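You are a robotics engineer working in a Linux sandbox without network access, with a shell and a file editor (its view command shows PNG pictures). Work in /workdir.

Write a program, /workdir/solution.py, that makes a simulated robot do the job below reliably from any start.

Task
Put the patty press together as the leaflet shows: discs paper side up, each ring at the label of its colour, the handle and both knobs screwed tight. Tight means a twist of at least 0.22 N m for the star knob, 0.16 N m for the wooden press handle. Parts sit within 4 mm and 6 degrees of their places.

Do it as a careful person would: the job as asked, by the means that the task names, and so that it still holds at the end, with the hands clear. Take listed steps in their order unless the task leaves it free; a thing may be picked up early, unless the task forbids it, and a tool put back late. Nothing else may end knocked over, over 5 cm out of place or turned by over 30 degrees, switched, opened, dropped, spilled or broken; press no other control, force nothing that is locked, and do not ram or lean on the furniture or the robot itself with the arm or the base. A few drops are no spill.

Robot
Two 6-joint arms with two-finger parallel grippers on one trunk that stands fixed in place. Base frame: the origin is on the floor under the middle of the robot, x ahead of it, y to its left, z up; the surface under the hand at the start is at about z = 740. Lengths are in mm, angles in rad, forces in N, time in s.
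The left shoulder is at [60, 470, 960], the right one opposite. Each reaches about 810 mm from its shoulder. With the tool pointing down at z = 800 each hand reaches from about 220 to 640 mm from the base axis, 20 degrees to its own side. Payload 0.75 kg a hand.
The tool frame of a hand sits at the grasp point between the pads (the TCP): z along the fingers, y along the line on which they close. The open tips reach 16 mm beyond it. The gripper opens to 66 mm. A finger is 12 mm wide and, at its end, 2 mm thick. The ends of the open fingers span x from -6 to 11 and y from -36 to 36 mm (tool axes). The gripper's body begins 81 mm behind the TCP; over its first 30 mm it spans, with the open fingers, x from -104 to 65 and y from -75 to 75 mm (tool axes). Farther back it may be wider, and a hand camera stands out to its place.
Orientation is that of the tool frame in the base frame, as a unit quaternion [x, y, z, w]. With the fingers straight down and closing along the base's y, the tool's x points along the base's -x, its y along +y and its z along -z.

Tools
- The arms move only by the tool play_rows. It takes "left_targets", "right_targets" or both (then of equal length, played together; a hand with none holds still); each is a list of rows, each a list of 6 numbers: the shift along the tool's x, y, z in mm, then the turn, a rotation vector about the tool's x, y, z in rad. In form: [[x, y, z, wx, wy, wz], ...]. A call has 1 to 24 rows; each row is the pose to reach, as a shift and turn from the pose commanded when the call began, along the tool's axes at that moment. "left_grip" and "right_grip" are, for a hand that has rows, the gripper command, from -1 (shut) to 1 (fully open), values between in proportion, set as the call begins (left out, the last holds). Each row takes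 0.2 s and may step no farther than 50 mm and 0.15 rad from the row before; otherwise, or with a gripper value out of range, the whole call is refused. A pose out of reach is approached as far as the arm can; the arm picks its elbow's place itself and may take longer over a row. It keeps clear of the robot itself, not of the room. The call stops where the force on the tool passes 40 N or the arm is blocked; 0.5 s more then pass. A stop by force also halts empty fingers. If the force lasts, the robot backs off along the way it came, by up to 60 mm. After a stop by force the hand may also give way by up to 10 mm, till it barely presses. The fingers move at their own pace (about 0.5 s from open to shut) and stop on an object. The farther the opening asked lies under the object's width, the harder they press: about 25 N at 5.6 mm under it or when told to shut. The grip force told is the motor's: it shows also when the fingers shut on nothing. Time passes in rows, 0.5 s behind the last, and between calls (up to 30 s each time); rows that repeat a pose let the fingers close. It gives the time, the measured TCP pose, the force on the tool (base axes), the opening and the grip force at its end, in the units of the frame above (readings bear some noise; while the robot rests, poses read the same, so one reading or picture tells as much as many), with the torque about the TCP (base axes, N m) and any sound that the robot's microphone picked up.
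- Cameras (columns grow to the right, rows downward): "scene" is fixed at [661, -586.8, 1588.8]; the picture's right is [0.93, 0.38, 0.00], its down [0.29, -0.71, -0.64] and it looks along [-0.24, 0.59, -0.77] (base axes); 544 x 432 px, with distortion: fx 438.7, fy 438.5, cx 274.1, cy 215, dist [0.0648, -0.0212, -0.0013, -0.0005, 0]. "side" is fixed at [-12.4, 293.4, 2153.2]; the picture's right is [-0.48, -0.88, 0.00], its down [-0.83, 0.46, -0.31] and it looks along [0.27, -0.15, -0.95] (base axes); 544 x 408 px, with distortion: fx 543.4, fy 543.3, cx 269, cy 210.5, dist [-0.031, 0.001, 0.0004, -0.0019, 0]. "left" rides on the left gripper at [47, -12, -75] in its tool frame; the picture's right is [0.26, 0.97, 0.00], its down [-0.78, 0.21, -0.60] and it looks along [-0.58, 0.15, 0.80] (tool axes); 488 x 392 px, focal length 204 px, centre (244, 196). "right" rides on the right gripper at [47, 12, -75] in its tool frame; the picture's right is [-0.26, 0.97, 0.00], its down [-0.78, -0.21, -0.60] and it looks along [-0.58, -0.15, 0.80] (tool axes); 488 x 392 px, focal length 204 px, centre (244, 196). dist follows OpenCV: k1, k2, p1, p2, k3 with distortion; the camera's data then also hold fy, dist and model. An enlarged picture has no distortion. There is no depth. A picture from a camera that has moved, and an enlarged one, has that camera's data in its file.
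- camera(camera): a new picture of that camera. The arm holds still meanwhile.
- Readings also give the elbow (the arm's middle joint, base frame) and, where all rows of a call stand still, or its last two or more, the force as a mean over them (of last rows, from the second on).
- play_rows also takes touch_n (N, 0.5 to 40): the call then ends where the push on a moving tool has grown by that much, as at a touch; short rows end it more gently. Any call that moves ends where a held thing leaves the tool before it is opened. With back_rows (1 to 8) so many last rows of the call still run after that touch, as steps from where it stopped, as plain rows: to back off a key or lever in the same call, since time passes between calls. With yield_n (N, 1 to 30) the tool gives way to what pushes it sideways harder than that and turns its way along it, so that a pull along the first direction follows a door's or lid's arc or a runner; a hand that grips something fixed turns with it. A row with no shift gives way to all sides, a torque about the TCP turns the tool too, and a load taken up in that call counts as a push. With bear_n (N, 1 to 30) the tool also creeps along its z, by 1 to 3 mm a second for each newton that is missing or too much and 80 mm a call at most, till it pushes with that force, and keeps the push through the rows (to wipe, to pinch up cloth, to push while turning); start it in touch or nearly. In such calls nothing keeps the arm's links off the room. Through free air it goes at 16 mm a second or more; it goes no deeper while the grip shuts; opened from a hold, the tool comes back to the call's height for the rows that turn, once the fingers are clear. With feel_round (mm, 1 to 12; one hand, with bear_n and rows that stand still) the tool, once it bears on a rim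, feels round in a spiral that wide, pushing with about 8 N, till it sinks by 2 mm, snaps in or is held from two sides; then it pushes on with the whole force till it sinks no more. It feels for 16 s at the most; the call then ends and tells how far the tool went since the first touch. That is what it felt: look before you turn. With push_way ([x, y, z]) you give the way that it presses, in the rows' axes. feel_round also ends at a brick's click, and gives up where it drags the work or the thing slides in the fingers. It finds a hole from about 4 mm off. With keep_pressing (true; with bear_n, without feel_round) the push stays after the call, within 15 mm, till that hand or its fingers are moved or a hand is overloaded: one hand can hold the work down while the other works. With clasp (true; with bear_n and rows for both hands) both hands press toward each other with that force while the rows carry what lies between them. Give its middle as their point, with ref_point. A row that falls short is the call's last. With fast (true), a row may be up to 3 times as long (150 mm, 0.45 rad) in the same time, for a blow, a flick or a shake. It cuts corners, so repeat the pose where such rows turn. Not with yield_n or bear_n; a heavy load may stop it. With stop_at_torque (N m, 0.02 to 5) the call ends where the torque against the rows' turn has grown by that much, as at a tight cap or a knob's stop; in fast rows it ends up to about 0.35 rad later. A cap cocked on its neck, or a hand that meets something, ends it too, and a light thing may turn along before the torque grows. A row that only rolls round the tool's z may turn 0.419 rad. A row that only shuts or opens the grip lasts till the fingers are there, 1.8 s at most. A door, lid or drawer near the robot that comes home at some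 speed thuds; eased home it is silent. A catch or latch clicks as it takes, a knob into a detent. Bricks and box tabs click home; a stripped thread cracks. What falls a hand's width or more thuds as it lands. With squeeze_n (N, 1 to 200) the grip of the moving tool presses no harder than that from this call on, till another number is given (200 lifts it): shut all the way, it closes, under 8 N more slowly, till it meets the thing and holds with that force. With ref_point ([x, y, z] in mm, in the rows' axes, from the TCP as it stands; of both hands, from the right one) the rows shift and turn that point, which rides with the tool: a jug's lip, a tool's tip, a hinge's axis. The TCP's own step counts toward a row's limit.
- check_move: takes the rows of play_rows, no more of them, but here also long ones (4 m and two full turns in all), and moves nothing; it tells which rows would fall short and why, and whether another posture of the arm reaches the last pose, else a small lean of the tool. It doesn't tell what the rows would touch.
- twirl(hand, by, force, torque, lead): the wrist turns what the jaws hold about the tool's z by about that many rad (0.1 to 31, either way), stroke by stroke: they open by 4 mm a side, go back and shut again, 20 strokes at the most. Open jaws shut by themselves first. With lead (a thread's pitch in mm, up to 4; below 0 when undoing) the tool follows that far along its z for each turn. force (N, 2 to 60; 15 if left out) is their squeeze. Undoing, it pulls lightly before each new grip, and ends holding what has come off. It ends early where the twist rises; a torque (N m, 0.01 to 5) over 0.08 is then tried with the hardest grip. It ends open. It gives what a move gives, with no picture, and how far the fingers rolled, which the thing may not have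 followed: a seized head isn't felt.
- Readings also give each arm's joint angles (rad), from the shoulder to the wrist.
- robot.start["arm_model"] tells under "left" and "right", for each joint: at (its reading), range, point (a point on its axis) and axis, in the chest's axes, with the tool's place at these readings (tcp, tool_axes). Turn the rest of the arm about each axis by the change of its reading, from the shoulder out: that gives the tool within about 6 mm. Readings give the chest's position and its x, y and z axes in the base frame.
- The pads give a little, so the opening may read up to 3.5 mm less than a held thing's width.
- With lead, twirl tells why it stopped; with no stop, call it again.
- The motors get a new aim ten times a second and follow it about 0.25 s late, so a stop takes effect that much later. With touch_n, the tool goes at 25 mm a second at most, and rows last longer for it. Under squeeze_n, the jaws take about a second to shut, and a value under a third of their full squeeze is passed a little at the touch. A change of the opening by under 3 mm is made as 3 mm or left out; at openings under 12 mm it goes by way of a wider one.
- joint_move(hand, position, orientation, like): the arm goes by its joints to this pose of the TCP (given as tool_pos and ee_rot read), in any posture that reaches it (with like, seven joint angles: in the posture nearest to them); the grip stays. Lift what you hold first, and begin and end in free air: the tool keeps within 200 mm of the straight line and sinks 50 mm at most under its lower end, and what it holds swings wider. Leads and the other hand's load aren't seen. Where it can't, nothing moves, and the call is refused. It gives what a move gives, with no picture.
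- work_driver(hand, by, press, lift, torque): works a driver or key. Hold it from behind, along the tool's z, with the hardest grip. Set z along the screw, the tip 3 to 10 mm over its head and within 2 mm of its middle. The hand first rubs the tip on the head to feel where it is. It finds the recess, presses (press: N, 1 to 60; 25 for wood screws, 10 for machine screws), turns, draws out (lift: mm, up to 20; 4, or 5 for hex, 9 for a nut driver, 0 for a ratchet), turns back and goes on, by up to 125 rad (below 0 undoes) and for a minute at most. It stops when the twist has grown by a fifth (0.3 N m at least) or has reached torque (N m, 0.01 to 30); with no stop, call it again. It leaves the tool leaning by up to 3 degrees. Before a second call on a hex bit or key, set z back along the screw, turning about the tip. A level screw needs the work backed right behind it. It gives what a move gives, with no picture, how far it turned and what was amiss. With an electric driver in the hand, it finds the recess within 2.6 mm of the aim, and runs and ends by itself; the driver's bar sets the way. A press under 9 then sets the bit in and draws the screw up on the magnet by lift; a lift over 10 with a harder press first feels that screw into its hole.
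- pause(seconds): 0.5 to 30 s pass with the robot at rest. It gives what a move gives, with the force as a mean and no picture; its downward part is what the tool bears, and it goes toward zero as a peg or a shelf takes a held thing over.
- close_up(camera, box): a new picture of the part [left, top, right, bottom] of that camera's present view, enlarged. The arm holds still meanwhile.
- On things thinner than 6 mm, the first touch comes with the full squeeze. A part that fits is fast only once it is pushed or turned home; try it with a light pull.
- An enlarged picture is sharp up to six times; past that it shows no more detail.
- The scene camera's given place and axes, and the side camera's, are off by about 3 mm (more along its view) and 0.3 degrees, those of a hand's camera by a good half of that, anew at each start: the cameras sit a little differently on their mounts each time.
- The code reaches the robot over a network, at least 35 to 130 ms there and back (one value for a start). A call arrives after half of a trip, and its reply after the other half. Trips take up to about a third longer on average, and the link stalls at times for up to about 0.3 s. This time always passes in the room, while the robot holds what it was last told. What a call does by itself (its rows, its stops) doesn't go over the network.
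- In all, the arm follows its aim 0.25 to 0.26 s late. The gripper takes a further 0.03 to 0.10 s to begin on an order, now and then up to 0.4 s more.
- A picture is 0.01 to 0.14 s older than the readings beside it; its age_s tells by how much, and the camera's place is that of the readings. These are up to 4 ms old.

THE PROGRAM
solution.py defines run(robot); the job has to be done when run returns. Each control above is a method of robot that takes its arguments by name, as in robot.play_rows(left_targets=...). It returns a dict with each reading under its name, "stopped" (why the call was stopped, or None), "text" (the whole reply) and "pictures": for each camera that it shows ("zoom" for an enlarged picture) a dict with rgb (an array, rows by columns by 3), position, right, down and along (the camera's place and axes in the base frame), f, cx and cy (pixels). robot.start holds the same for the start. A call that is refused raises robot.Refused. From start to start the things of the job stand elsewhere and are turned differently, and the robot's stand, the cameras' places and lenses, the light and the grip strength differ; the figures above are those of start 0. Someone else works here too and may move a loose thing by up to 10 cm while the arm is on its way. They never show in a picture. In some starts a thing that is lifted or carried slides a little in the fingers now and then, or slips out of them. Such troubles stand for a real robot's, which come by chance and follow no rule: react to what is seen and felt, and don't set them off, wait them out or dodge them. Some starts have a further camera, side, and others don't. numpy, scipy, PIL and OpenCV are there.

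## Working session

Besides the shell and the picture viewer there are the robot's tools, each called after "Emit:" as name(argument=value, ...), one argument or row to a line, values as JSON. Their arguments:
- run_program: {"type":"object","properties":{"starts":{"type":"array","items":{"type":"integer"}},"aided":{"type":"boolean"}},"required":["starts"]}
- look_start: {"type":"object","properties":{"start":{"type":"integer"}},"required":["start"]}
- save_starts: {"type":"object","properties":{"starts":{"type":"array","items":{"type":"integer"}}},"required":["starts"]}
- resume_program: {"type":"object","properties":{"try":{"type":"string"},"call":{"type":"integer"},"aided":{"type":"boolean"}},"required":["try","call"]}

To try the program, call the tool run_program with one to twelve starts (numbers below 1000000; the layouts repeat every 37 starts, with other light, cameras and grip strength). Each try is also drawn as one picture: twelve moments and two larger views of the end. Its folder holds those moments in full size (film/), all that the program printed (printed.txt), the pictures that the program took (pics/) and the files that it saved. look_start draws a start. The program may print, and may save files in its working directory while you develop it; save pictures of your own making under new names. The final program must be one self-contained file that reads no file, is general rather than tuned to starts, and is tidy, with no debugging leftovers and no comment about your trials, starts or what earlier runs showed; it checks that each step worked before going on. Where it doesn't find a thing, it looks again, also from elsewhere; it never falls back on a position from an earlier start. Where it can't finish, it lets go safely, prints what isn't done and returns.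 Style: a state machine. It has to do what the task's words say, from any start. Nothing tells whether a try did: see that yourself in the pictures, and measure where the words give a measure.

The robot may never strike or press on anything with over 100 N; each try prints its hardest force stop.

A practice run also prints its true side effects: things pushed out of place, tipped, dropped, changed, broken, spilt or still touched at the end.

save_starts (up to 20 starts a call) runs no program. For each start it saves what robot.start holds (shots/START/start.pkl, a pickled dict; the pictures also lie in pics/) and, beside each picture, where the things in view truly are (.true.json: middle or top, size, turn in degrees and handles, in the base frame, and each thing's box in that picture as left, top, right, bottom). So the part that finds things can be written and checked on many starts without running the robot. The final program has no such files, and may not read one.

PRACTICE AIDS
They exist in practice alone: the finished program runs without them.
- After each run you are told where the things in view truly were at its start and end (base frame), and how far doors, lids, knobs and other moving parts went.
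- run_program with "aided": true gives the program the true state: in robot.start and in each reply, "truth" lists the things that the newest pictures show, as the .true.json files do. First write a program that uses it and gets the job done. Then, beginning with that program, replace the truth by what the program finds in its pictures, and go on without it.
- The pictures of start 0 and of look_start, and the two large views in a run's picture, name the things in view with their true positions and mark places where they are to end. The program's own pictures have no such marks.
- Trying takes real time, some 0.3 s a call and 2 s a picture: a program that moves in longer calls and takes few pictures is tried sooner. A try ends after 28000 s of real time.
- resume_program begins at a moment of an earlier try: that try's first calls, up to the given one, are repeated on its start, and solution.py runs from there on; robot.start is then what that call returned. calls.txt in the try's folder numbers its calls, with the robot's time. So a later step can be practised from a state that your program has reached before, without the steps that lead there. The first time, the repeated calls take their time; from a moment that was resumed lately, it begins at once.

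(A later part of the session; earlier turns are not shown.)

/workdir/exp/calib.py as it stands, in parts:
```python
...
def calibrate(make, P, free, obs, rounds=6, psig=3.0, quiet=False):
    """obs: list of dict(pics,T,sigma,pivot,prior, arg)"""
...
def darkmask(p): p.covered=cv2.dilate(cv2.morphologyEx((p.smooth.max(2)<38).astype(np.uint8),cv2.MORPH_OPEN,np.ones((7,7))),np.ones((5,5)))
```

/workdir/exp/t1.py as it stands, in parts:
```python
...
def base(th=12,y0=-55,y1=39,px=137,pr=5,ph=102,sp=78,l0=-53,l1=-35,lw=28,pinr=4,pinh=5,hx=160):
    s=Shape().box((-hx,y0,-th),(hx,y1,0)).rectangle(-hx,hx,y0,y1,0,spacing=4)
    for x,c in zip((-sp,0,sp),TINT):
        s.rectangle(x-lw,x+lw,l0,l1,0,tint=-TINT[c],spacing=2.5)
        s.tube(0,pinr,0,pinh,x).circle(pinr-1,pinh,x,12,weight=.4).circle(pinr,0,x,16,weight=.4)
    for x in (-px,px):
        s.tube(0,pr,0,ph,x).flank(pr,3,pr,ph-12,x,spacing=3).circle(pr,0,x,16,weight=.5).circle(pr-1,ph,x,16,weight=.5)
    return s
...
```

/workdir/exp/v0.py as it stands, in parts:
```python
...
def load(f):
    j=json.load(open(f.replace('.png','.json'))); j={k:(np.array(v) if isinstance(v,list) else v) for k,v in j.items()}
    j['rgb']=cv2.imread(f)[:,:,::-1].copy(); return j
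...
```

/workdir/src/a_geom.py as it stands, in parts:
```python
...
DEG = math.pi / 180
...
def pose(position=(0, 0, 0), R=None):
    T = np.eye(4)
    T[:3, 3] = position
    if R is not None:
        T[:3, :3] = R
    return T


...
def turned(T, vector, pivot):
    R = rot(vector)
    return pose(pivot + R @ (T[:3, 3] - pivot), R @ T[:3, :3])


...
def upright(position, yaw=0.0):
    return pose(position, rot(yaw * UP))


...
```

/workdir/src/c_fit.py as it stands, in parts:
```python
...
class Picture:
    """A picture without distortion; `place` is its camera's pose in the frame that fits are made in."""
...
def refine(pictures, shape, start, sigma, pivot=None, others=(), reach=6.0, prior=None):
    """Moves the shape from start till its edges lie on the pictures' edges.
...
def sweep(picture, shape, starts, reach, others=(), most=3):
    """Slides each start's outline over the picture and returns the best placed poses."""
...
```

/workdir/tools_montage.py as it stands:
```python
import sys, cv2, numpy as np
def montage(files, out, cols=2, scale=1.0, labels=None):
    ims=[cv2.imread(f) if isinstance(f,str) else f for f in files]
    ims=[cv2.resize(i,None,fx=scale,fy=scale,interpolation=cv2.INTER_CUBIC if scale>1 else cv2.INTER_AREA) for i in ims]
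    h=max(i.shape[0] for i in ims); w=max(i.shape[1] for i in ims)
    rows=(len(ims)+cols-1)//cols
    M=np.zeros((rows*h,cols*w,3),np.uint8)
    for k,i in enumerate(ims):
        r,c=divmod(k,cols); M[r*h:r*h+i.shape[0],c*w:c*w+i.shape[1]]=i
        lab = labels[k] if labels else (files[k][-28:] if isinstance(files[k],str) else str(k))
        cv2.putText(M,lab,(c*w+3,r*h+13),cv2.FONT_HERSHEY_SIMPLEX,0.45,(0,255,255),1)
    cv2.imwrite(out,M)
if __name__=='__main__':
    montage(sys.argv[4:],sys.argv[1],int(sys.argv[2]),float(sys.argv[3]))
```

```bash
cd /workdir; cat > exp/t6.py <<'EOF'
from calib import *
from t1 import base
import inspect
def defaults(f): return {k:v.default for k,v in inspect.signature(f).parameters.items() if v.default is not inspect._empty}
S=base(); D={}; obs=[]
for run,W in (('007_start0',upright((478,-7,752),-85*DEG)),('007_start13',upright((430,-49,752),90*DEG))):
    W=W@pose((0,8,0)); D[run]=[]
    for e in pickle.load(open(f'runs/{run}/log.pkl','rb')):
        p=Picture(e['data']); tool=e['read']; darkmask(p)
        if e['tag']=='zoom':
            if f.support>.85: obs.append(dict(pics=[wide,p],T=f.T,prior=f.T,sigma=[10]*3+[.1]*3,reach=3))
            continue
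        c=sweep(p,S,[turned(W,a*DEG*p.place[:3,2],p.place[:3,3]) for a in (-6,-3,0,3,6)],28)
        f=max([refine([p],S,T,[10]*3+[.1]*3,pivot=tool[:3,3],prior=W,reach=10) for T in c],key=lambda f:f.support); wide=p
        D[run].append(dict(side=e['side'],read=tool,fit=f,W=W,pic=p))
    print([round(float(d['fit'].support),2) for d in D[run]])
P=calibrate(base,defaults(base),['y0','y1','px','pr','ph','sp','l0','l1','lw','pinr','pinh'],obs)
S=base(**P)
for run in D:
    for d in D[run]:
        f=refine([d.pop('pic')],S,d['fit'].T,[10]*3+[.1]*3,pivot=d['read'][:3,3],prior=d['W'],reach=3); d['fit']=f.__dict__
pickle.dump(D,open('tmp/errs.pkl','wb'))
EOF
./py exp/t6.py
```

```text
[1.0, 0.94, 0.89, 0.95, 0.98, 0.92, 0.89, 1.0, 0.98, 0.94, 0.94, 0.98, 0.9, 0.93, 0.81, 0.99, 1.0, 1.0, 0.94, 0.94, 0.92, 0.97, 0.87, 0.88, 0.98, 0.92, 0.98, 0.9, 0.93, 0.91, 0.97, 0.92, 0.9, 1.0, 0.95, 0.84, 0.91, 1.0, 0.99, 1.0, 0.91, 0.92, 0.91, 0.98, 0.93, 0.95, 0.96, 0.93, 0.91, 0.99, 0.99, 0.96, 0.98, 0.99, 0.96, 0.89, 0.92, 0.99, 0.91, 0.94, 0.95, 0.99, 0.95, 0.94, 0.86, 0.96, 0.89, 0.92, 0.95, 0.92, 0.96, 0.91]
[1.0, 1.0, 0.92, 0.95, 0.95, 0.94, 0.91, 0.99, 0.98, 0.95, 0.96, 0.99, 0.93, 0.97, 0.93, 0.96, 1.0, 0.99, 0.94, 0.95, 0.96, 0.93, 0.93, 0.97, 1.0, 0.96, 0.96, 0.93, 0.96, 0.92, 0.99, 0.91, 0.92, 0.99, 0.96, 0.97, 0.89, 0.93, 0.93, 0.99, 0.86, 0.99, 0.88, 0.91, 0.94, 0.85, 0.93, 0.89, 0.95, 0.92, 0.85, 0.91, 0.96, 1.0, 0.88, 0.97, 0.94, 0.87, 0.81, 0.91, 1.0, 0.91, 1.0, 0.87, 0.87, 0.98, 1.0, 0.91, 0.87, 0.83, 0.94, 0.85]
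{'y0': '-55.35±0.04', 'y1': '39.25±0.04', 'px': '137.69±0.04', 'pr': '4.89±0.02', 'ph': '100.61±0.11', 'sp': '78.40±0.04', 'l0': '-53.54±0.05', 'l1': '-34.97±0.04', 'lw': '28.26±0.03', 'pinr': '3.57±0.03', 'pinh': '4.58±0.08'} support [np.float64(0.94), np.float64(0.99), np.float64(1.0), np.float64(0.95), np.float64(0.94), np.float64(0.94), np.float64(0.94), np.float64(0.99), np.float64(0.96), np.float64(0.96), np.float64(0.88), np.float64(0.97), np.float64(0.98), np.float64(0.99)]
```

```bash
cd /workdir && ls && wc -l src/*.py exp/*.py dev.py && cat src/a_geom.py src/b_shapes.py
```

```text
dev.py
exp
mkexp
pics
py
runs
shots
solution.py
src
start0
tmp
tools_montage.py
   89 src/a_geom.py
   98 src/b_shapes.py
  176 src/c_fit.py
   57 src/e_kin.py
   35 exp/calib.py
   21 exp/e3.py
   21 exp/e4.py
   43 exp/lib0.py
   60 exp/lib1.py
   31 exp/t1.py
   12 exp/t2.py
   13 exp/t3.py
    8 exp/t4.py
   37 exp/t5.py
   22 exp/t6.py
   24 exp/v0.py
   24 dev.py
  771 total
import math

import cv2
import numpy as np
from scipy.optimize import linear_sum_assignment
from scipy.spatial.transform import Rotation

# ---------------------------------------------------------------------------
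# Poses: 4 x 4 matrices, in mm
# ---------------------------------------------------------------------------

EX, EY, UP = np.eye(3)
DEG = math.pi / 180
norm = np.linalg.norm


def unit(v):
    return v / np.maximum(norm(v, axis=-1, keepdims=True), 1e-12)


def rot(vector):
    return cv2.Rodrigues(np.asarray(vector, float))[0]


def rotvec(R):
    return Rotation.from_matrix(R).as_rotvec()


def pose(position=(0, 0, 0), R=None):
    T = np.eye(4)
    T[:3, 3] = position
    if R is not None:
        T[:3, :3] = R
    return T


def inv(T):
    return pose(-T[:3, :3].T @ T[:3, 3], T[:3, :3].T)


def apply(T, points):
    return np.asarray(points, float) @ T[:3, :3].T + T[:3, 3]


def shifted(T, shift):
    return pose(T[:3, 3] + shift, T[:3, :3])


def turned(T, vector, pivot):
    R = rot(vector)
    return pose(pivot + R @ (T[:3, 3] - pivot), R @ T[:3, :3])


def between(A, B, share):
    turn = rotvec(B[:3, :3] @ A[:3, :3].T)
    return pose(A[:3, 3] + share * (B[:3, 3] - A[:3, 3]), rot(share * turn) @ A[:3, :3])


def apart(A, B):
    """Distance and angle between two poses."""
    return norm(B[:3, 3] - A[:3, 3]), norm(rotvec(B[:3, :3] @ A[:3, :3].T))


def swing(a, b):
    """The smallest turn that takes direction a to direction b."""
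    axis = np.cross(a, b)
    return unit(axis) * math.atan2(norm(axis), a @ b)


def wrap(angle):
    return (angle + math.pi) % (2 * math.pi) - math.pi


def heading(v):
    return math.atan2(v[1], v[0])


def level(angle):
    return np.array([math.cos(angle), math.sin(angle), 0.0])


def upright(position, yaw=0.0):
    return pose(position, rot(yaw * UP))


def pointing(yaw, lean=0.0):
    """Tool axes with the camera looking toward yaw and the fingers leaning out that way."""
    return rot(yaw * UP) @ rot(-lean * EY) @ np.diag([-1.0, 1.0, -1.0])


# ---------------------------------------------------------------------------
# Shapes: solids that hide things, and edges that pictures show
# ---------------------------------------------------------------------------

class Shape:
    def __init__(self):
        self.tubes, self.boxes, self.flanks, self.rows = [], [], [], []

    def edge(self, points, tangents, across, tint=None, weight=1.0):
        """Edge points; tint is the change of colour that is expected along `across`."""
        points = np.asarray(points, float)
        parts = [points, tangents, across, (0, 0, 0) if tint is None else tint]
        self.rows.append(np.hstack([np.broadcast_to(p, points.shape) for p in parts]
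                                   + [np.full((len(points), 1), weight)]))
        return self

    def line(self, a, b, across, spacing=3.0, **how):
        a, b = np.array(a, float), np.array(b, float)
        count = max(2, int(norm(b - a) / spacing))
        share = (np.arange(count)[:, None] + 1) / (count + 1)
        return self.edge(a + share * (b - a), unit(b - a), across, **how)

    def rectangle(self, x0, x1, y0, y1, z, **how):
        self.line((x0, y0, z), (x1, y0, z), -EY, **how).line((x0, y1, z), (x1, y1, z), EY, **how)
        return self.line((x0, y0, z), (x0, y1, z), -EX, **how).line((x1, y0, z), (x1, y1, z), EX, **how)

    def circle(self, radius, z, x=0.0, count=72, **how):
        angle = np.arange(count) * 2 * math.pi / count
        out = np.stack([np.cos(angle), np.sin(angle), 0 * angle], 1)
        return self.edge(radius * out + (x, 0, z), np.cross(UP, out), out, **how)

    def flank(self, r0, z0, r1, z1, x=0.0, spacing=2.0, tint=(0, 0, 0), weight=1.0):
        """The outline of a cone or cylinder, which depends on where it is seen from."""
        count = max(1, int(math.hypot(z1 - z0, r1 - r0) / spacing))
        for share in (np.arange(count) + 0.5) / count:
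            self.flanks.append((x, r0 + share * (r1 - r0), z0 + share * (z1 - z0),
                                (r1 - r0) / (z1 - z0), *tint, weight))
        return self

    def tube(self, inner, outer, z0, z1, x=0.0):
        self.tubes.append((x, inner, outer, z0, z1))
        return self

    def box(self, low, high):
        self.boxes.append((np.array(low, float), np.array(high, float)))
        return self

    def edges(self, eye):
        """Rows of point, tangent, across, tint and weight, as seen from eye."""
        rows = list(self.rows)
        if self.flanks:
            flanks = np.array(self.flanks)
            x, radius, z, slope = flanks.T[:4]
            middle = np.stack([x, 0 * x, z], 1)
            sight = eye - middle
            cosine = (radius + slope * sight[:, 2]) / np.maximum(norm(sight[:, :2], axis=1), 1e-6)
            for sign in (1, -1):
                angle = np.arctan2(sight[:, 1], sight[:, 0]) + sign * np.arccos(np.clip(cosine, -1, 1))
                out = np.stack([np.cos(angle), np.sin(angle), 0 * angle], 1)
                rows.append(np.hstack([middle + radius[:, None] * out, unit(slope[:, None] * out + UP),
                                       out, flanks[:, 4:]])[np.abs(cosine) < 0.95])
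        return np.vstack(rows)

    def hides(self, points, eye, margin=-0.3):
        """Which points lie behind the shape, grown by margin (all in its own frame)."""
        ray = eye - points
        ray = np.where(np.abs(ray) < 1e-9, 1e-9, ray)
        hidden = np.zeros(len(points), bool)
        for low, high in self.boxes:
            a, b = (low - margin - points) / ray, (high + margin - points) / ray
            hidden |= np.minimum(np.maximum(a, b).min(1), 1) > np.maximum(np.minimum(a, b).max(1), 0)
        square = (ray[:, :2] ** 2).sum(1)
        for x, inner, outer, z0, z1 in self.tubes:
            off = points[:, :2] - (x, 0)
            nearest = -(off * ray[:, :2]).sum(1) / square
            miss = (off ** 2).sum(1) - nearest ** 2 * square
            half = np.sqrt(np.maximum((outer + margin) ** 2 - miss, 0) / square)
            bore = np.sqrt(np.maximum(max(inner - margin, 0) ** 2 * (inner > 0) - miss, 0) / square)
            a, b = (z0 - margin - points[:, 2]) / ray[:, 2], (z1 + margin - points[:, 2]) / ray[:, 2]
            enter = np.maximum(np.maximum(np.minimum(a, b), nearest - half), 0)
            leave = np.minimum(np.minimum(np.maximum(a, b), nearest + half), 1)
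            hidden |= (leave > enter) & ((enter < nearest - bore) | (leave > nearest + bore))
        return hidden

    def distance(self, points):
        """How far points (in its own frame) are from the shape, its bores taken as filled."""
        best = np.full(points.shape[:-1], np.inf)
        for low, high in self.boxes:
            out = np.maximum(low - points, points - high)
            best = np.minimum(best, norm(np.maximum(out, 0), axis=-1) + np.minimum(out.max(-1), 0))
        for x, _, outer, z0, z1 in self.tubes:
            side = np.hypot(points[..., 0] - x, points[..., 1]) - outer
            end = np.maximum(z0 - points[..., 2], points[..., 2] - z1)
            best = np.minimum(best, np.hypot(np.maximum(side, 0), np.maximum(end, 0))
                              + np.minimum(np.maximum(side, end), 0))
        return best
```

```bash
cd /workdir && cat src/c_fit.py src/e_kin.py
```

```text
# ---------------------------------------------------------------------------
# Fitting a shape to pictures
# ---------------------------------------------------------------------------

class Picture:
    """A picture without distortion; `place` is its camera's pose in the frame that fits are made in."""

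    def __init__(self, data, place=None):
        self.f, self.middle = float(data["f"]), np.array([data["cx"], data["cy"]], float) - 0.5
        self.rgb = np.ascontiguousarray(data["rgb"])
        u, _, v = np.linalg.svd(np.stack([data["right"], data["down"], data["along"]], 1))
        self.told = pose(data["position"], u @ v)
        self.place = self.told if place is None else place
        if data.get("dist") is not None:
            matrix = np.array([[self.f, 0, self.middle[0]], [0, data["fy"], self.middle[1]], [0, 0, 1]])
            even = matrix.copy()
            even[1, 1] = self.f
            self.rgb = cv2.undistort(self.rgb, matrix, np.array(data["dist"], float), None, even)
        self.size = np.array(self.rgb.shape[1::-1])
        self.smooth = cv2.GaussianBlur(self.rgb.astype(np.float32), (0, 0), 0.7)
        self.covered = np.zeros(self.rgb.shape[:2], np.uint8)

    def project(self, points):
        local = apply(inv(self.place), points)
        return self.middle + self.f * local[..., :2] / np.maximum(local[..., 2:], 1e-3)

    def rays(self, pixels):
        flat = (np.asarray(pixels, float) - self.middle) / self.f
        return np.concatenate([flat, np.ones_like(flat[..., :1])], -1) @ self.place[:3, :3].T

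    def shows(self, pixels, border=3):
        inside = ((pixels >= border) & (pixels <= self.size - 1 - border)).all(-1)
        spot = np.clip(np.round(pixels), 0, self.size - 1).astype(int)
        return inside & (self.covered[spot[..., 1], spot[..., 0]] == 0)

    def sample(self, pixels, image=None):
        pixels = np.clip(pixels, -1e4, 1e4).astype(np.float32)
        return cv2.remap(self.smooth if image is None else image, pixels[..., 0], pixels[..., 1],
                         cv2.INTER_LINEAR, borderMode=cv2.BORDER_REPLICATE)


class Outline:
    """The edge points of a shape that one picture can show, with their directions in the picture."""

    def __init__(self, picture, shape, T, others=()):
        eye = picture.place[:3, 3]
        own_eye = apply(inv(T), eye)
        rows = shape.edges(own_eye)
        points = apply(T, rows[:, :3])
        keep = picture.shows(picture.project(points)) & ((points - eye) @ picture.place[:3, 2] > 15)
        keep &= ~shape.hides(rows[:, :3], own_eye)
        for other, place, margin in others:
            back = inv(place)
            keep &= ~other.hides(apply(back, points), apply(back, eye), margin)
        rows, points = rows[keep], points[keep]
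        self.picture, self.local, self.tint, self.weight = picture, rows[:, :3], rows[:, 9:12], rows[:, 12]
        self.pixels = picture.project(points)
        self.along = unit(picture.project(points + 0.1 * rows[:, 3:6] @ T[:3, :3].T) - self.pixels)
        normal = self.along[:, ::-1] * (1, -1)
        outward = picture.project(points + 0.1 * rows[:, 6:9] @ T[:3, :3].T) - self.pixels
        self.normal = normal * np.where((normal * outward).sum(1) < 0, -1, 1)[:, None]

    def contrast(self, change):
        """How well changes of colour per pixel, a row for each point, suit its edge."""
        size = norm(change, axis=-1)
        tinted = np.abs(self.tint).sum(1) > 0
        wanted = np.einsum("nsc,nc->ns", change, self.tint)
        return size, np.where(tinted[:, None], np.clip(3 * wanted, 0, size), size)

    def candidates(self, reach, most=4):
        """Offsets along the normals at which the picture has edges, and the edges' worth."""
        steps = np.arange(-reach - 1.5, reach + 1.6, 0.5)
        spots = self.pixels[:, None] + steps[:, None] * self.normal[:, None]
        profile = sum(self.picture.sample(spots + k * self.along[:, None]) for k in (-1.5, -0.5, 0.5, 1.5)) / 4
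        size, suits = self.contrast(profile[:, 2:] - profile[:, :-2])
        before, here, after = size[:, :-2], size[:, 1:-1], size[:, 2:]
        peak = (here >= before) & (here > after) & self.picture.shows(spots[:, 2:-2], 1)
        worth = np.where(peak, np.maximum(suits[:, 1:-1] - 1.5, 0), 0)
        worth = worth / (worth + 6) * (0.25 + 0.75 * here / np.maximum(here, cv2.dilate(here, np.ones((1, 13))) + 1e-6))
        offset = steps[2:-2] + 0.25 * (before - after) / np.minimum(before - 2 * here + after, -1e-6)
        best = np.argsort(-worth * np.exp(-(steps[2:-2] / (1.5 * reach)) ** 2), axis=1)[:, :most]
        return np.take_along_axis(offset, best, 1), np.take_along_axis(worth, best, 1)

    def slopes(self, T, pivot):
        """Change of each point's offset per shift and turn (about pivot) of the shape."""
        points = apply(T, self.local)
        axes = self.picture.place[:3, :3]
        local = (points - self.picture.place[:3, 3]) @ axes
        depth = local[:, 2:]
        grad = np.hstack([self.normal, -(self.normal * local[:, :2]).sum(1, keepdims=True) / depth])
        grad = (self.picture.f * grad / depth) @ axes.T
        return np.hstack([grad, np.cross(points - pivot, grad)])


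class Fit:
    """A pose, the share of the edge points that support it, and their count."""

    def __init__(self, T, support=0.0, count=0, spread=None, pivot=None):
        self.T, self.support, self.count, self.spread, self.pivot = T, support, count, spread, pivot

    def doubt(self, point):
        """How far the fit may be off at a point, in mm."""
        if self.spread is None:
            return np.inf
        lever = np.hstack([np.eye(3), np.cross(point - self.pivot, np.eye(3))])
        return math.sqrt(np.trace(lever @ self.spread @ lever.T))


def refine(pictures, shape, start, sigma, pivot=None, others=(), reach=6.0, prior=None):
    """Moves the shape from start till its edges lie on the pictures' edges.

    sigma holds how far the shift (mm) and the turn about pivot (rad) may differ from the prior pose.
    """
    prior = start if prior is None else prior
    pivot = prior[:3, 3] if pivot is None else pivot
    anchor = apply(inv(prior), pivot)
    stiffness = np.diag(1 / np.asarray(sigma, float) ** 2)
    T, fit = start, Fit(start)
    widest = min(p.f for p in pictures)
    for wide in [w for w in (reach, reach / 2, reach / 4) if w > 2.5] + [2.5, 2.0]:
        outlines = [o for o in (Outline(p, shape, T, others) for p in pictures) if len(o.local)]
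        if sum(len(o.local) for o in outlines) < 8:
            return Fit(T)
        scales = [(o.picture.f / widest if wide > 2.5 else 1.0) for o in outlines]
        found = [o.candidates(round(2 * wide * s) / 2) for o, s in zip(outlines, scales)]
        for blur in (0.6, 0.45, 0.35, 0.3):
            here = apply(T, anchor)
            normal = stiffness.copy()
            pull = -stiffness @ np.r_[here - pivot, rotvec(T[:3, :3] @ prior[:3, :3].T)]
            support = total = 0.0
            for outline, scale, (offset, worth) in zip(outlines, scales, found):
                moved = ((outline.picture.project(apply(T, outline.local)) - outline.pixels) * outline.normal).sum(1)
                miss = offset - moved[:, None]
                width = blur * wide * scale
                belief = worth * np.exp(-0.5 * (miss / width) ** 2)
                share = belief / (belief.sum(1, keepdims=True) + 0.15) * outline.weight[:, None]
                slopes = outline.slopes(T, here)
                noise = 4 * width ** 2
                normal += (slopes * share.sum(1)[:, None]).T @ slopes / noise
                pull += slopes.T @ (share * miss).sum(1) / noise
                support += ((belief.max(1) > 0.08) * outline.weight).sum()
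                total += outline.weight.sum()
            step = np.linalg.solve(normal, pull)
            T = shifted(turned(T, step[3:], here), step[:3])
        fit = Fit(T, support / total, support, np.linalg.inv(normal), here)
    return fit


def sweep(picture, shape, starts, reach, others=(), most=3):
    """Slides each start's outline over the picture and returns the best placed poses."""
    change = [cv2.Sobel(picture.smooth, cv2.CV_32F, *d, scale=0.125) for d in ((1, 0), (0, 1))]
    stride = max(1.5, reach / 14)
    change = [cv2.GaussianBlur(c, (0, 0), stride / 2) * (0.5 + stride / 2) for c in change]
    steps = np.arange(-reach, reach + 0.1, stride)
    shifts = np.stack(np.meshgrid(steps, steps), -1).reshape(-1, 2)
    found = []
    for T in starts:
        outline = Outline(picture, shape, T, others)
        if len(outline.local) < 8:
            continue
        every = slice(None, None, len(outline.local) // 160 + 1)
        outline.tint, weight, normal = outline.tint[every], outline.weight[every], outline.normal[every]
        spots = outline.pixels[every, None] + shifts
        across = sum(picture.sample(spots, c) * normal[:, None, k, None] for k, c in enumerate(change))
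        suits = outline.contrast(across)[1]
        worth = np.where(picture.shows(spots, 1), suits / (suits + 8), 0.15)
        score = (weight @ worth / weight.sum()).reshape(len(steps), -1)
        score = (score * (score >= cv2.dilate(score, np.ones((5, 5))))).ravel()
        middle = outline.pixels.mean(0)
        for k in np.argsort(-score)[:most]:
            turn = swing(*unit(picture.rays([middle, middle + shifts[k]])))
            found.append((score[k], turned(T, turn, picture.place[:3, 3])))
    found.sort(key=lambda f: -f[0])
    return [T for _, T in found[:most]]


# ---------------------------------------------------------------------------
# Arm kinematics
# ---------------------------------------------------------------------------

class Linkage:
    """A six-joint arm with a spherical wrist. Joint angles are those of a right arm."""

    def __init__(self, start, side):
        model = start["arm_model"][side]
        used = [0, 1, 3, 4, 5, 6]
        points = np.array(model["point"], float) + start["chest position"]
        self.signs = np.array([-1, 1, 1, -1, 1, -1] if side == "left" else [1] * 6)
        self.limits = np.sort(np.array(model["range"])[used] * self.signs[:, None], axis=1)
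        self.shoulder, upper = points[1], points[3] - points[1]
        self.upper, self.fore = norm(upper), norm(points[5] - points[3])
        self.hand = norm(np.array(model["tcp"]) + start["chest position"] - points[5])
        self.crook = math.atan2(norm(upper[:2]), upper[2]) - model["at"][1]
        self.used = used

    def angles(self, reading):
        return np.array(reading)[self.used] * self.signs

    def forward(self, q):
        waist = rot(q[0] * UP)
        elbow = self.shoulder + self.upper * waist @ rot((q[1] + self.crook) * EY) @ UP
        R = waist @ rot((q[1] + q[2]) * EY)
        wrist = elbow + self.fore * R[:, 2]
        R = R @ rot(q[3] * UP) @ rot(q[4] * EY) @ rot(q[5] * UP)
        return pose(wrist + self.hand * R[:, 2], R)

    def wrist(self, T):
        return T[:3, 3] - self.hand * T[:3, 2]

    def inverse(self, T):
        """Joint angles with the elbow up and the wrist bent down, or None if out of reach."""
        reach = self.wrist(T) - self.shoulder
        span = norm(reach)
        cosine = (span ** 2 - self.upper ** 2 - self.fore ** 2) / (2 * self.upper * self.fore)
        if abs(cosine) >= 1:
            return None
        bend = math.acos(cosine)
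        lift = (math.atan2(norm(reach[:2]), reach[2]) - self.crook
                - math.atan2(self.fore * math.sin(bend), self.upper + self.fore * cosine))
        waist, elbow = heading(reach), bend + self.crook
        W = (rot(waist * UP) @ rot((lift + elbow) * EY)).T @ T[:3, :3]
        return np.array([waist, lift, elbow, math.atan2(W[1, 2], W[0, 2]),
                         math.acos(np.clip(W[2, 2], -1, 1)), math.atan2(W[2, 1], -W[2, 0])])

    def slack(self, T):
        """How far (rad) a pose is from the joints' ends and from postures that are hard to steer."""
        q = self.inverse(T)
        if q is None:
            return -1.0
        return min((q - self.limits[:, 0]).min(), (self.limits[:, 1] - q).min(),
                   (q[2] - self.crook - 0.2) / 2, q[4] - 0.2, 1.9 - abs(q[3]))
```

```bash
cd /workdir && cat dev.py py mkexp exp/lib1.py exp/t1.py exp/t5.py exp/calib.py
```

```text
"""development helpers: loads the sources into one namespace"""
import glob, json, pickle, sys, os
for _f in sorted(glob.glob('/workdir/src/[a-y]_*.py')): exec(compile(open(_f).read(),_f,'exec'))
from tools_montage import montage
np.set_printoptions(precision=2, suppress=True, linewidth=200)
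def loadpic(f):
    j=json.load(open(f.replace('.png','.json'))); j['rgb']=cv2.imread(f)[:,:,::-1].copy(); return j
def draw(p,items,scale=2,gamma=0.8,crop=None):
    im=(255*(p.rgb/255.)**gamma).astype(np.uint8)[:,:,::-1].copy()
    im=cv2.resize(im,None,fx=scale,fy=scale,interpolation=cv2.INTER_CUBIC)
    cs,_=cv2.findContours(p.covered,cv2.RETR_LIST,cv2.CHAIN_APPROX_SIMPLE)
    cv2.polylines(im,[((c+.5)*scale).astype(np.int32) for c in cs],True,(255,0,255),1)
    allp=[]
    for it in items:
        o=Outline(p,it[0],it[1],it[2] if len(it)>2 else ())
        if not len(o.local): continue
        off,w=o.candidates(2.0); ok=(w*np.exp(-.5*(off/.6)**2)).max(1)>0.08
        for u,g in zip(o.pixels,ok): cv2.circle(im,tuple(((u+.5)*scale*16-8).astype(int)),14,(0,255,0) if g else (0,0,255),-1,cv2.LINE_AA,4)
        allp.append(o.pixels)
    if crop and allp:
        c=(np.vstack(allp).mean(0)*scale).astype(int); c=np.clip(c,crop//2,np.array(im.shape[1::-1])-crop//2)
        im=im[c[1]-crop//2:c[1]+crop//2,c[0]-crop//2:c[0]+crop//2].copy()
    return im
def tool_of(r,h): return pose(r[h+'_tool_pos'],Rotation.from_quat(r[h+'_ee_rot']).as_matrix())
#!/bin/bash
PYTHONPATH=/workdir:/workdir/exp:$PYTHONPATH exec python3 "$@"
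#!/bin/bash
cd /workdir; cat src/[a-e]_*.py exp/lib1.py "$@" > solution.py
import pickle,time
np.set_printoptions(precision=2, suppress=True, linewidth=200)
LAG=np.array([[-3.5,3.5],[-20,7],[-9,10],[-3,3],[-5,5],[-2,4]])/1000
LOG=[]
class A:
    def __init__(s,robot,side):
        s.robot,s.side=robot,side; s.k=Linkage(robot.start,side); s.take(robot.start); s.cmd=s.read.copy()
    def take(s,r):
        s.last=r; h=s.side
        s.read=pose(r[h+'_tool_pos'],Rotation.from_quat(r[h+'_ee_rot']).as_matrix()); s.width=r[h+'_gripper_width']
        s.F=np.array(r[h+'_ft_force']); s.M=np.array(r[h+'_wrist_torque'])
        if r['stopped']: print('STOP',r['stopped']); s.cmd=s.read.copy()
        return r
    def play(s,path,grip=None,**kw):
        while path:
            part,path=path[:24],path[24:]; back=inv(s.cmd)
            a={s.side+'_targets':[[*map(float,(back@T)[:3,3]),*map(float,rotvec((back@T)[:3,:3]))] for T in part]}
            if grip is not None: a[s.side+'_grip']=grip
            r=s.robot.play_rows(**a,**kw); s.cmd=part[-1]; s.take(r)
            if r['stopped']: break
        return r
    def line(s,T,step=30,hold=0,**kw):
        d,a=apart(s.cmd,T); n=max(1,math.ceil(max(d/step,a/0.12)))
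        return s.play([between(s.cmd,T,(k+1)/n) for k in range(n)]+[T]*hold,**kw)
    def joint(s,T,**kw):
        q0,q1=s.k.inverse(s.cmd),s.k.inverse(T); n=1
        while True:
            P=[s.k.forward(q0+(q1-q0)*k/n) for k in range(n+1)]
            if all(d<35 and a<0.13 for d,a in map(apart,P,P[1:])): break
            n+=1
        return s.play(P[1:]+[T],**kw)
    def settle(s,T,tol=0.4,most=6,say=False):
        want=s.k.inverse(T)
        for i in range(most):
            d,a=apart(s.read,T)
            if say: print('   settle',i,(s.read-T)[:3,3],round(a/DEG,2),((s.k.inverse(s.cmd)-s.k.inverse(s.read))*1000).round())
            if d<tol and a<0.5*DEG: break
            q=s.k.inverse(s.read); e=want-q; lag=s.k.inverse(s.cmd)-q
            need=np.where(e>0,np.maximum(lag,0.7*LAG[:,1]),np.minimum(lag,0.7*LAG[:,0]))
            small=np.abs(e)<np.array([.3,.4,.6,2,2,3])/1000
            s.line(s.k.forward(np.where(small,q+lag,want+need)),step=10,hold=1)
    def grip(s,g,**kw): return s.play([s.cmd]*4,grip=g,**kw)
    def pic(s,box=None,tag=''):
        r=s.robot.camera(camera=s.side) if box is None else s.robot.close_up(camera=s.side,box=[int(v) for v in box])
        d=r['pictures'][s.side if box is None else 'zoom']; LOG.append(dict(side=s.side,tag=tag,data=d,read=s.read,width=s.width,cmd=s.cmd,truth=r.get('truth'))); return Picture(d)
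    def show(s,tag=''): print(tag,s.side,'pos',s.read[:3,3],'err',(s.read-s.cmd)[:3,3],'F',s.F,'M',s.M,'w',s.width,s.last[s.side+'_grasp_force'],'t',s.last['clock'])
    def radial(s,p): return heading(np.array(p,float)-s.k.shoulder)
def save(): pickle.dump(LOG,open('log.pkl','wb'))
BACK=np.array([12,36,30,12,20,12])/1000
def approach(s,T,tol=0.35,most=4,say=False):
    want=s.k.inverse(T); way=np.where(s.k.inverse(shifted(T,-2*UP))-want>=-1e-5,1,-1)
    aim=s.k.forward(want+np.where(way>0,LAG[:,1],LAG[:,0]))
    for i in range(most):
        q=s.k.inverse(aim); b=s.k.forward(q-way*BACK); d,a=apart(s.cmd,b); n=max(1,math.ceil(max(d/20,a/.1)))
        s.play([between(s.cmd,b,(k+1)/n) for k in range(n)]+[s.k.forward(q-way*BACK*u) for u in (1,.5,.2,.07,0,0)])
        d,a=apart(s.read,T)
        if say: print('   app',i,(s.read-T)[:3,3],round(a/DEG,2),way,((s.k.inverse(s.cmd)-s.k.inverse(s.read))*1000).round())
        if d<tol and a<.5*DEG: break
        aim=pose(aim[:3,3]+(T-s.read)[:3,3],(T[:3,:3]@s.read[:3,:3].T if a>.3*DEG else np.eye(3))@aim[:3,:3])
A.approach=approach
from dev import *
TINT={'red':unit(np.array([2.,-1,-1])),'yellow':unit(np.array([1.,.4,-1.4])),'green':unit(np.array([-1.,1.4,-.4]))}
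BLUE=unit(np.array([-1.,0,1]))
def base(th=12,y0=-55,y1=39,px=137,pr=5,ph=102,sp=78,l0=-53,l1=-35,lw=28,pinr=4,pinh=5,hx=160):
    s=Shape().box((-hx,y0,-th),(hx,y1,0)).rectangle(-hx,hx,y0,y1,0,spacing=4)
    for x,c in zip((-sp,0,sp),TINT):
        s.rectangle(x-lw,x+lw,l0,l1,0,tint=-TINT[c],spacing=2.5)
        s.tube(0,pinr,0,pinh,x).circle(pinr-1,pinh,x,12,weight=.4).circle(pinr,0,x,16,weight=.4)
    for x in (-px,px):
        s.tube(0,pr,0,ph,x).flank(pr,3,pr,ph-12,x,spacing=3).circle(pr,0,x,16,weight=.5).circle(pr-1,ph,x,16,weight=.5)
    return s
if __name__=='__main__':
  S=base()
  L=pickle.load(open('runs/004_start0/log.pkl','rb'))
  W=upright((478,-7,752),-85*DEG)@pose((0,8,0))
  out=[]
  for tag,r,c in L:
    if 'left_tool_pos' in r: last=r
    if tag.startswith('pic'):
        h=tag[4:]; p=Picture(r['pictures'][h]); tool=tool_of(last,h)
        p.covered=cv2.dilate(cv2.morphologyEx((p.smooth.max(2)<38).astype(np.uint8),cv2.MORPH_OPEN,np.ones((7,7))),np.ones((5,5)))
        eye=p.place[:3,3]
        starts=[turned(W,a*DEG*p.place[:3,2],eye) for a in (-4,-2,0,2,4)]
        c=sweep(p,S,starts,24)
        fits=[refine([p],S,T,[10]*3+[.1]*3,pivot=tool[:3,3],prior=W,reach=10) for T in c]
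        f=max(fits,key=lambda f:f.support)
        true=W@inv(f.T)@tool
        E=inv(tool)@true
        print(h,np.array(last[h+'_joint angles']),'sup %.2f'%f.support,'world dp',true[:3,3]-tool[:3,3],'tool dp',E[:3,3],'tool dw',rotvec(E[:3,:3])/DEG,'doubt %.2f'%f.doubt(tool[:3,3]))
        out.append(draw(p,[(S,f.T)],1.2))
  montage(out[:9],'tmp/m.png',3)
from calib import *
LG=pickle.load(open('runs/006_start0/log.pkl','rb'))
def disc(R=25,H=9,paper=23.2,top=23.6,ch=1.5): return Shape().tube(0,R,0,H-ch).tube(0,top,0,H).circle(paper,H).circle(R,H-ch).circle(R,0).flank(R,0,R,H-ch)
def ring(R=29.5,H=26,r=26,m=27.2,ch=1.2): return Shape().tube(r,R,ch,H-ch).tube(m,R,0,H).circle(R,H).circle(R,0).circle(m,H).circle(r,H-ch).circle(r,ch).flank(R,0,R,H)
def follower(R=25,h=7,r=11,H=36,top=10,ch=1,foot=1,h2=8): return Shape().tube(0,R,foot,h).tube(0,r,0,H-ch).circle(R,h).circle(R,foot).circle(r,h2,count=36).circle(top,H,count=36).circle(r,H-ch,count=36).flank(r,h2,r,H-ch)
def sleeve(R=11,H=46,top=10.5,m=6.8,r=5.8,ch=1,oc=.5): return Shape().tube(r,R,0,H-ch).circle(R,0,count=36).circle(top,H,count=36).circle(R,H-oc,count=36).circle(m,H,count=36).circle(r,H-ch,count=36).flank(R,0,R,H)
def knob(R=17.5,a=1.5,top=15,ta=1.3,H=24,h1=21,h0=10):
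    s=Shape().tube(0,R-a,h0,h1).tube(0,top-ta,h0,H); t=np.arange(72)*2*np.pi/72; o=np.stack([np.cos(t),np.sin(t),0*t],1)
    for r,w,z in ((top,ta,H),(R,a,h1),(R,a,h0)):
        s.edge((r+w*np.cos(6*t))[:,None]*o+(0,0,z),unit(np.cross(UP,o)*(r+w*np.cos(6*t))[:,None]-o*(6*w*np.sin(6*t))[:,None]),o)
    return s
def handle(r0=12,r1=12.5,z1=17,r2=16.5,z2=29,r3=17.5,z3=37,r4=16,z4=45,r5=10,z5=50):
    pr=[(r0,0),(r1,z1),(r2,z2),(r3,z3),(r4,z4),(r5,z5)]; s=Shape().circle(r0,0,count=36).circle(r4,z4,count=36).circle(r5,z5,count=24)
    for (a,za),(b,zb) in zip(pr,pr[1:]):
        s.flank(a,za,b,zb,spacing=1.5)
        for k in range(4): s.tube(0,min(a+(b-a)*k/4,a+(b-a)*(k+1)/4),za+(zb-za)*k/4,za+(zb-za)*(k+1)/4)
    return s
import inspect
def defaults(f): return {k:v.default for k,v in inspect.signature(f).parameters.items() if v.default is not inspect._empty}
E={'left':pose((.5,-1.5,-3),rot(np.array([.9,-.3,-3.2])*DEG)),'right':pose((2,-1.5,0),rot(np.array([1.5,1.4,-.8])*DEG))}
out=[]
for name,mk,at,free in (('disc',disc,(315,286),['paper','ch','H']),('ring',ring,(403,228),['r','m','ch','H']),('follower',follower,(515,260),['h','r','top','ch','foot','h2']),('sleeve',sleeve,(382,-221),['top','m','r','ch','oc','H']),('knob',knob,(317,-226),['R','a','top','ta','h1','h0']),('handle',handle,(441,-267),['r0','r1','z1','r2','z2','r3','z3','r4','z4','r5','z5'])):
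    obs=[]; es=[e for e in LG if e['tag']==name]
    for w,z in zip(es[::2],es[1::2]):
        pics=[Picture(e['data']) for e in (w,z)]
        for p in pics: p.place=w['read']@E[w['side']]@inv(w['read'])@p.told
        S=mk(); T=upright((*at,740)); starts=[T]; sig=[5,5,2,.02,.02,.3]
        if name=='knob': starts=[upright((*at,740),a*DEG) for a in range(0,60,10)]
        if name=='handle':
            starts=[pose((*at,756),rot(a*DEG*UP)@rot(80*DEG*EY))@pose((0,0,-27)) for a in range(0,360,15)]; sig=[5,5,1.5,.2,.2,.2]
        c=sweep(pics[1],S,starts,70,most=5)
        f=max([refine(pics[1:],S,T,sig,reach=14) for T in c],key=lambda f:f.support)
        obs.append(dict(pics=pics[1:],T=f.T,prior=f.T if name in('handle','knob') else T,sigma=sig,reach=8))
    print(name); P=calibrate(mk,defaults(mk),free,obs)
    for o in obs: print('   ',o['T'][:3,3],o['T'][:3,2])
    out+=[draw(o['pics'][0],[(mk(**P),o['T'])],1,.6) for o in obs[1:]]
montage(out,'tmp/m.png',4,0.9)
from dev import *
def calibrate(make, P, free, obs, rounds=6, psig=3.0, quiet=False):
    """obs: list of dict(pics,T,sigma,pivot,prior, arg)"""
    P=dict(P); P0=dict(P)
    for it in range(rounds):
        N=np.eye(len(free))/psig**2; g=np.array([(P0[k]-P[k])/psig**2 for k in free])
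        for o in obs:
            mk=lambda Q:make(*o.get('arg',()),**Q)
            S=mk(P); f=refine(o['pics'],S,o['T'],o['sigma'],o.get('pivot'),reach=o.get('reach',5) if it<2 else 3,prior=o['prior']); o['T']=f.T; o['fit']=f
            A=[];b=[];w=[]
            for p in o['pics']:
                ol=Outline(p,S,f.T)
                if len(ol.local)<3: continue
                eye=apply(inv(f.T),p.place[:3,3]); rows=S.edges(eye)
                idx=np.array([np.argmin(norm(rows[:,:3]-l,axis=1)) for l in ol.local])
                wide=[6,4,3,2,2,2,2,2,2,2][it]; off,wo=ol.candidates(wide); bel=wo*np.exp(-.5*(off/(wide*.45))**2); k=bel.argmax(1)
                r=off[np.arange(len(k)),k]; ww=bel.max(1)/(bel.max(1)+.15)
                J=[]
                for name in free:
                    r2=mk({**P,name:P[name]+1e-4}).edges(eye)
                    if len(r2)!=len(rows): r2=mk({**P,name:P[name]-1e-4}).edges(eye); sg=-1
                    else: sg=1
                    J.append(sg*((p.project(apply(f.T,r2[idx,:3]))-ol.pixels)*ol.normal).sum(1)/1e-4)
                A.append(np.c_[np.array(J).T,ol.slopes(f.T,f.pivot)]); b.append(r); w.append(ww)
            A=np.vstack(A); b=np.concatenate(b); w=np.concatenate(w)
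            H=(A*w[:,None]).T@A; h=A.T@(w*b); n=len(free); K=np.diag(1/np.array(o['sigma'],float)**2); H[n:,n:]+=K
            piv=o.get('pivot'); piv=o['prior'][:3,3] if piv is None else piv
            h[n:]-=K@np.r_[f.pivot-piv,rotvec(f.T[:3,:3]@o['prior'][:3,:3].T)]
            G=H[:n,n:]@np.linalg.inv(H[n:,n:]); N+=H[:n,:n]-G@H[n:,:n]; g+=h[:n]-G@h[n:]
        d=np.linalg.solve(N,g)
        for k,v in zip(free,d): P[k]+=v
    sd=np.sqrt(np.diag(np.linalg.inv(N)))
    print({k:f'{P[k]:.2f}±{s:.2f}' for k,s in zip(free,sd)},'support',[round(o['fit'].support,2) for o in obs][:14])
    return P
def darkmask(p): p.covered=cv2.dilate(cv2.morphologyEx((p.smooth.max(2)<38).astype(np.uint8),cv2.MORPH_OPEN,np.ones((7,7))),np.ones((5,5)))
```

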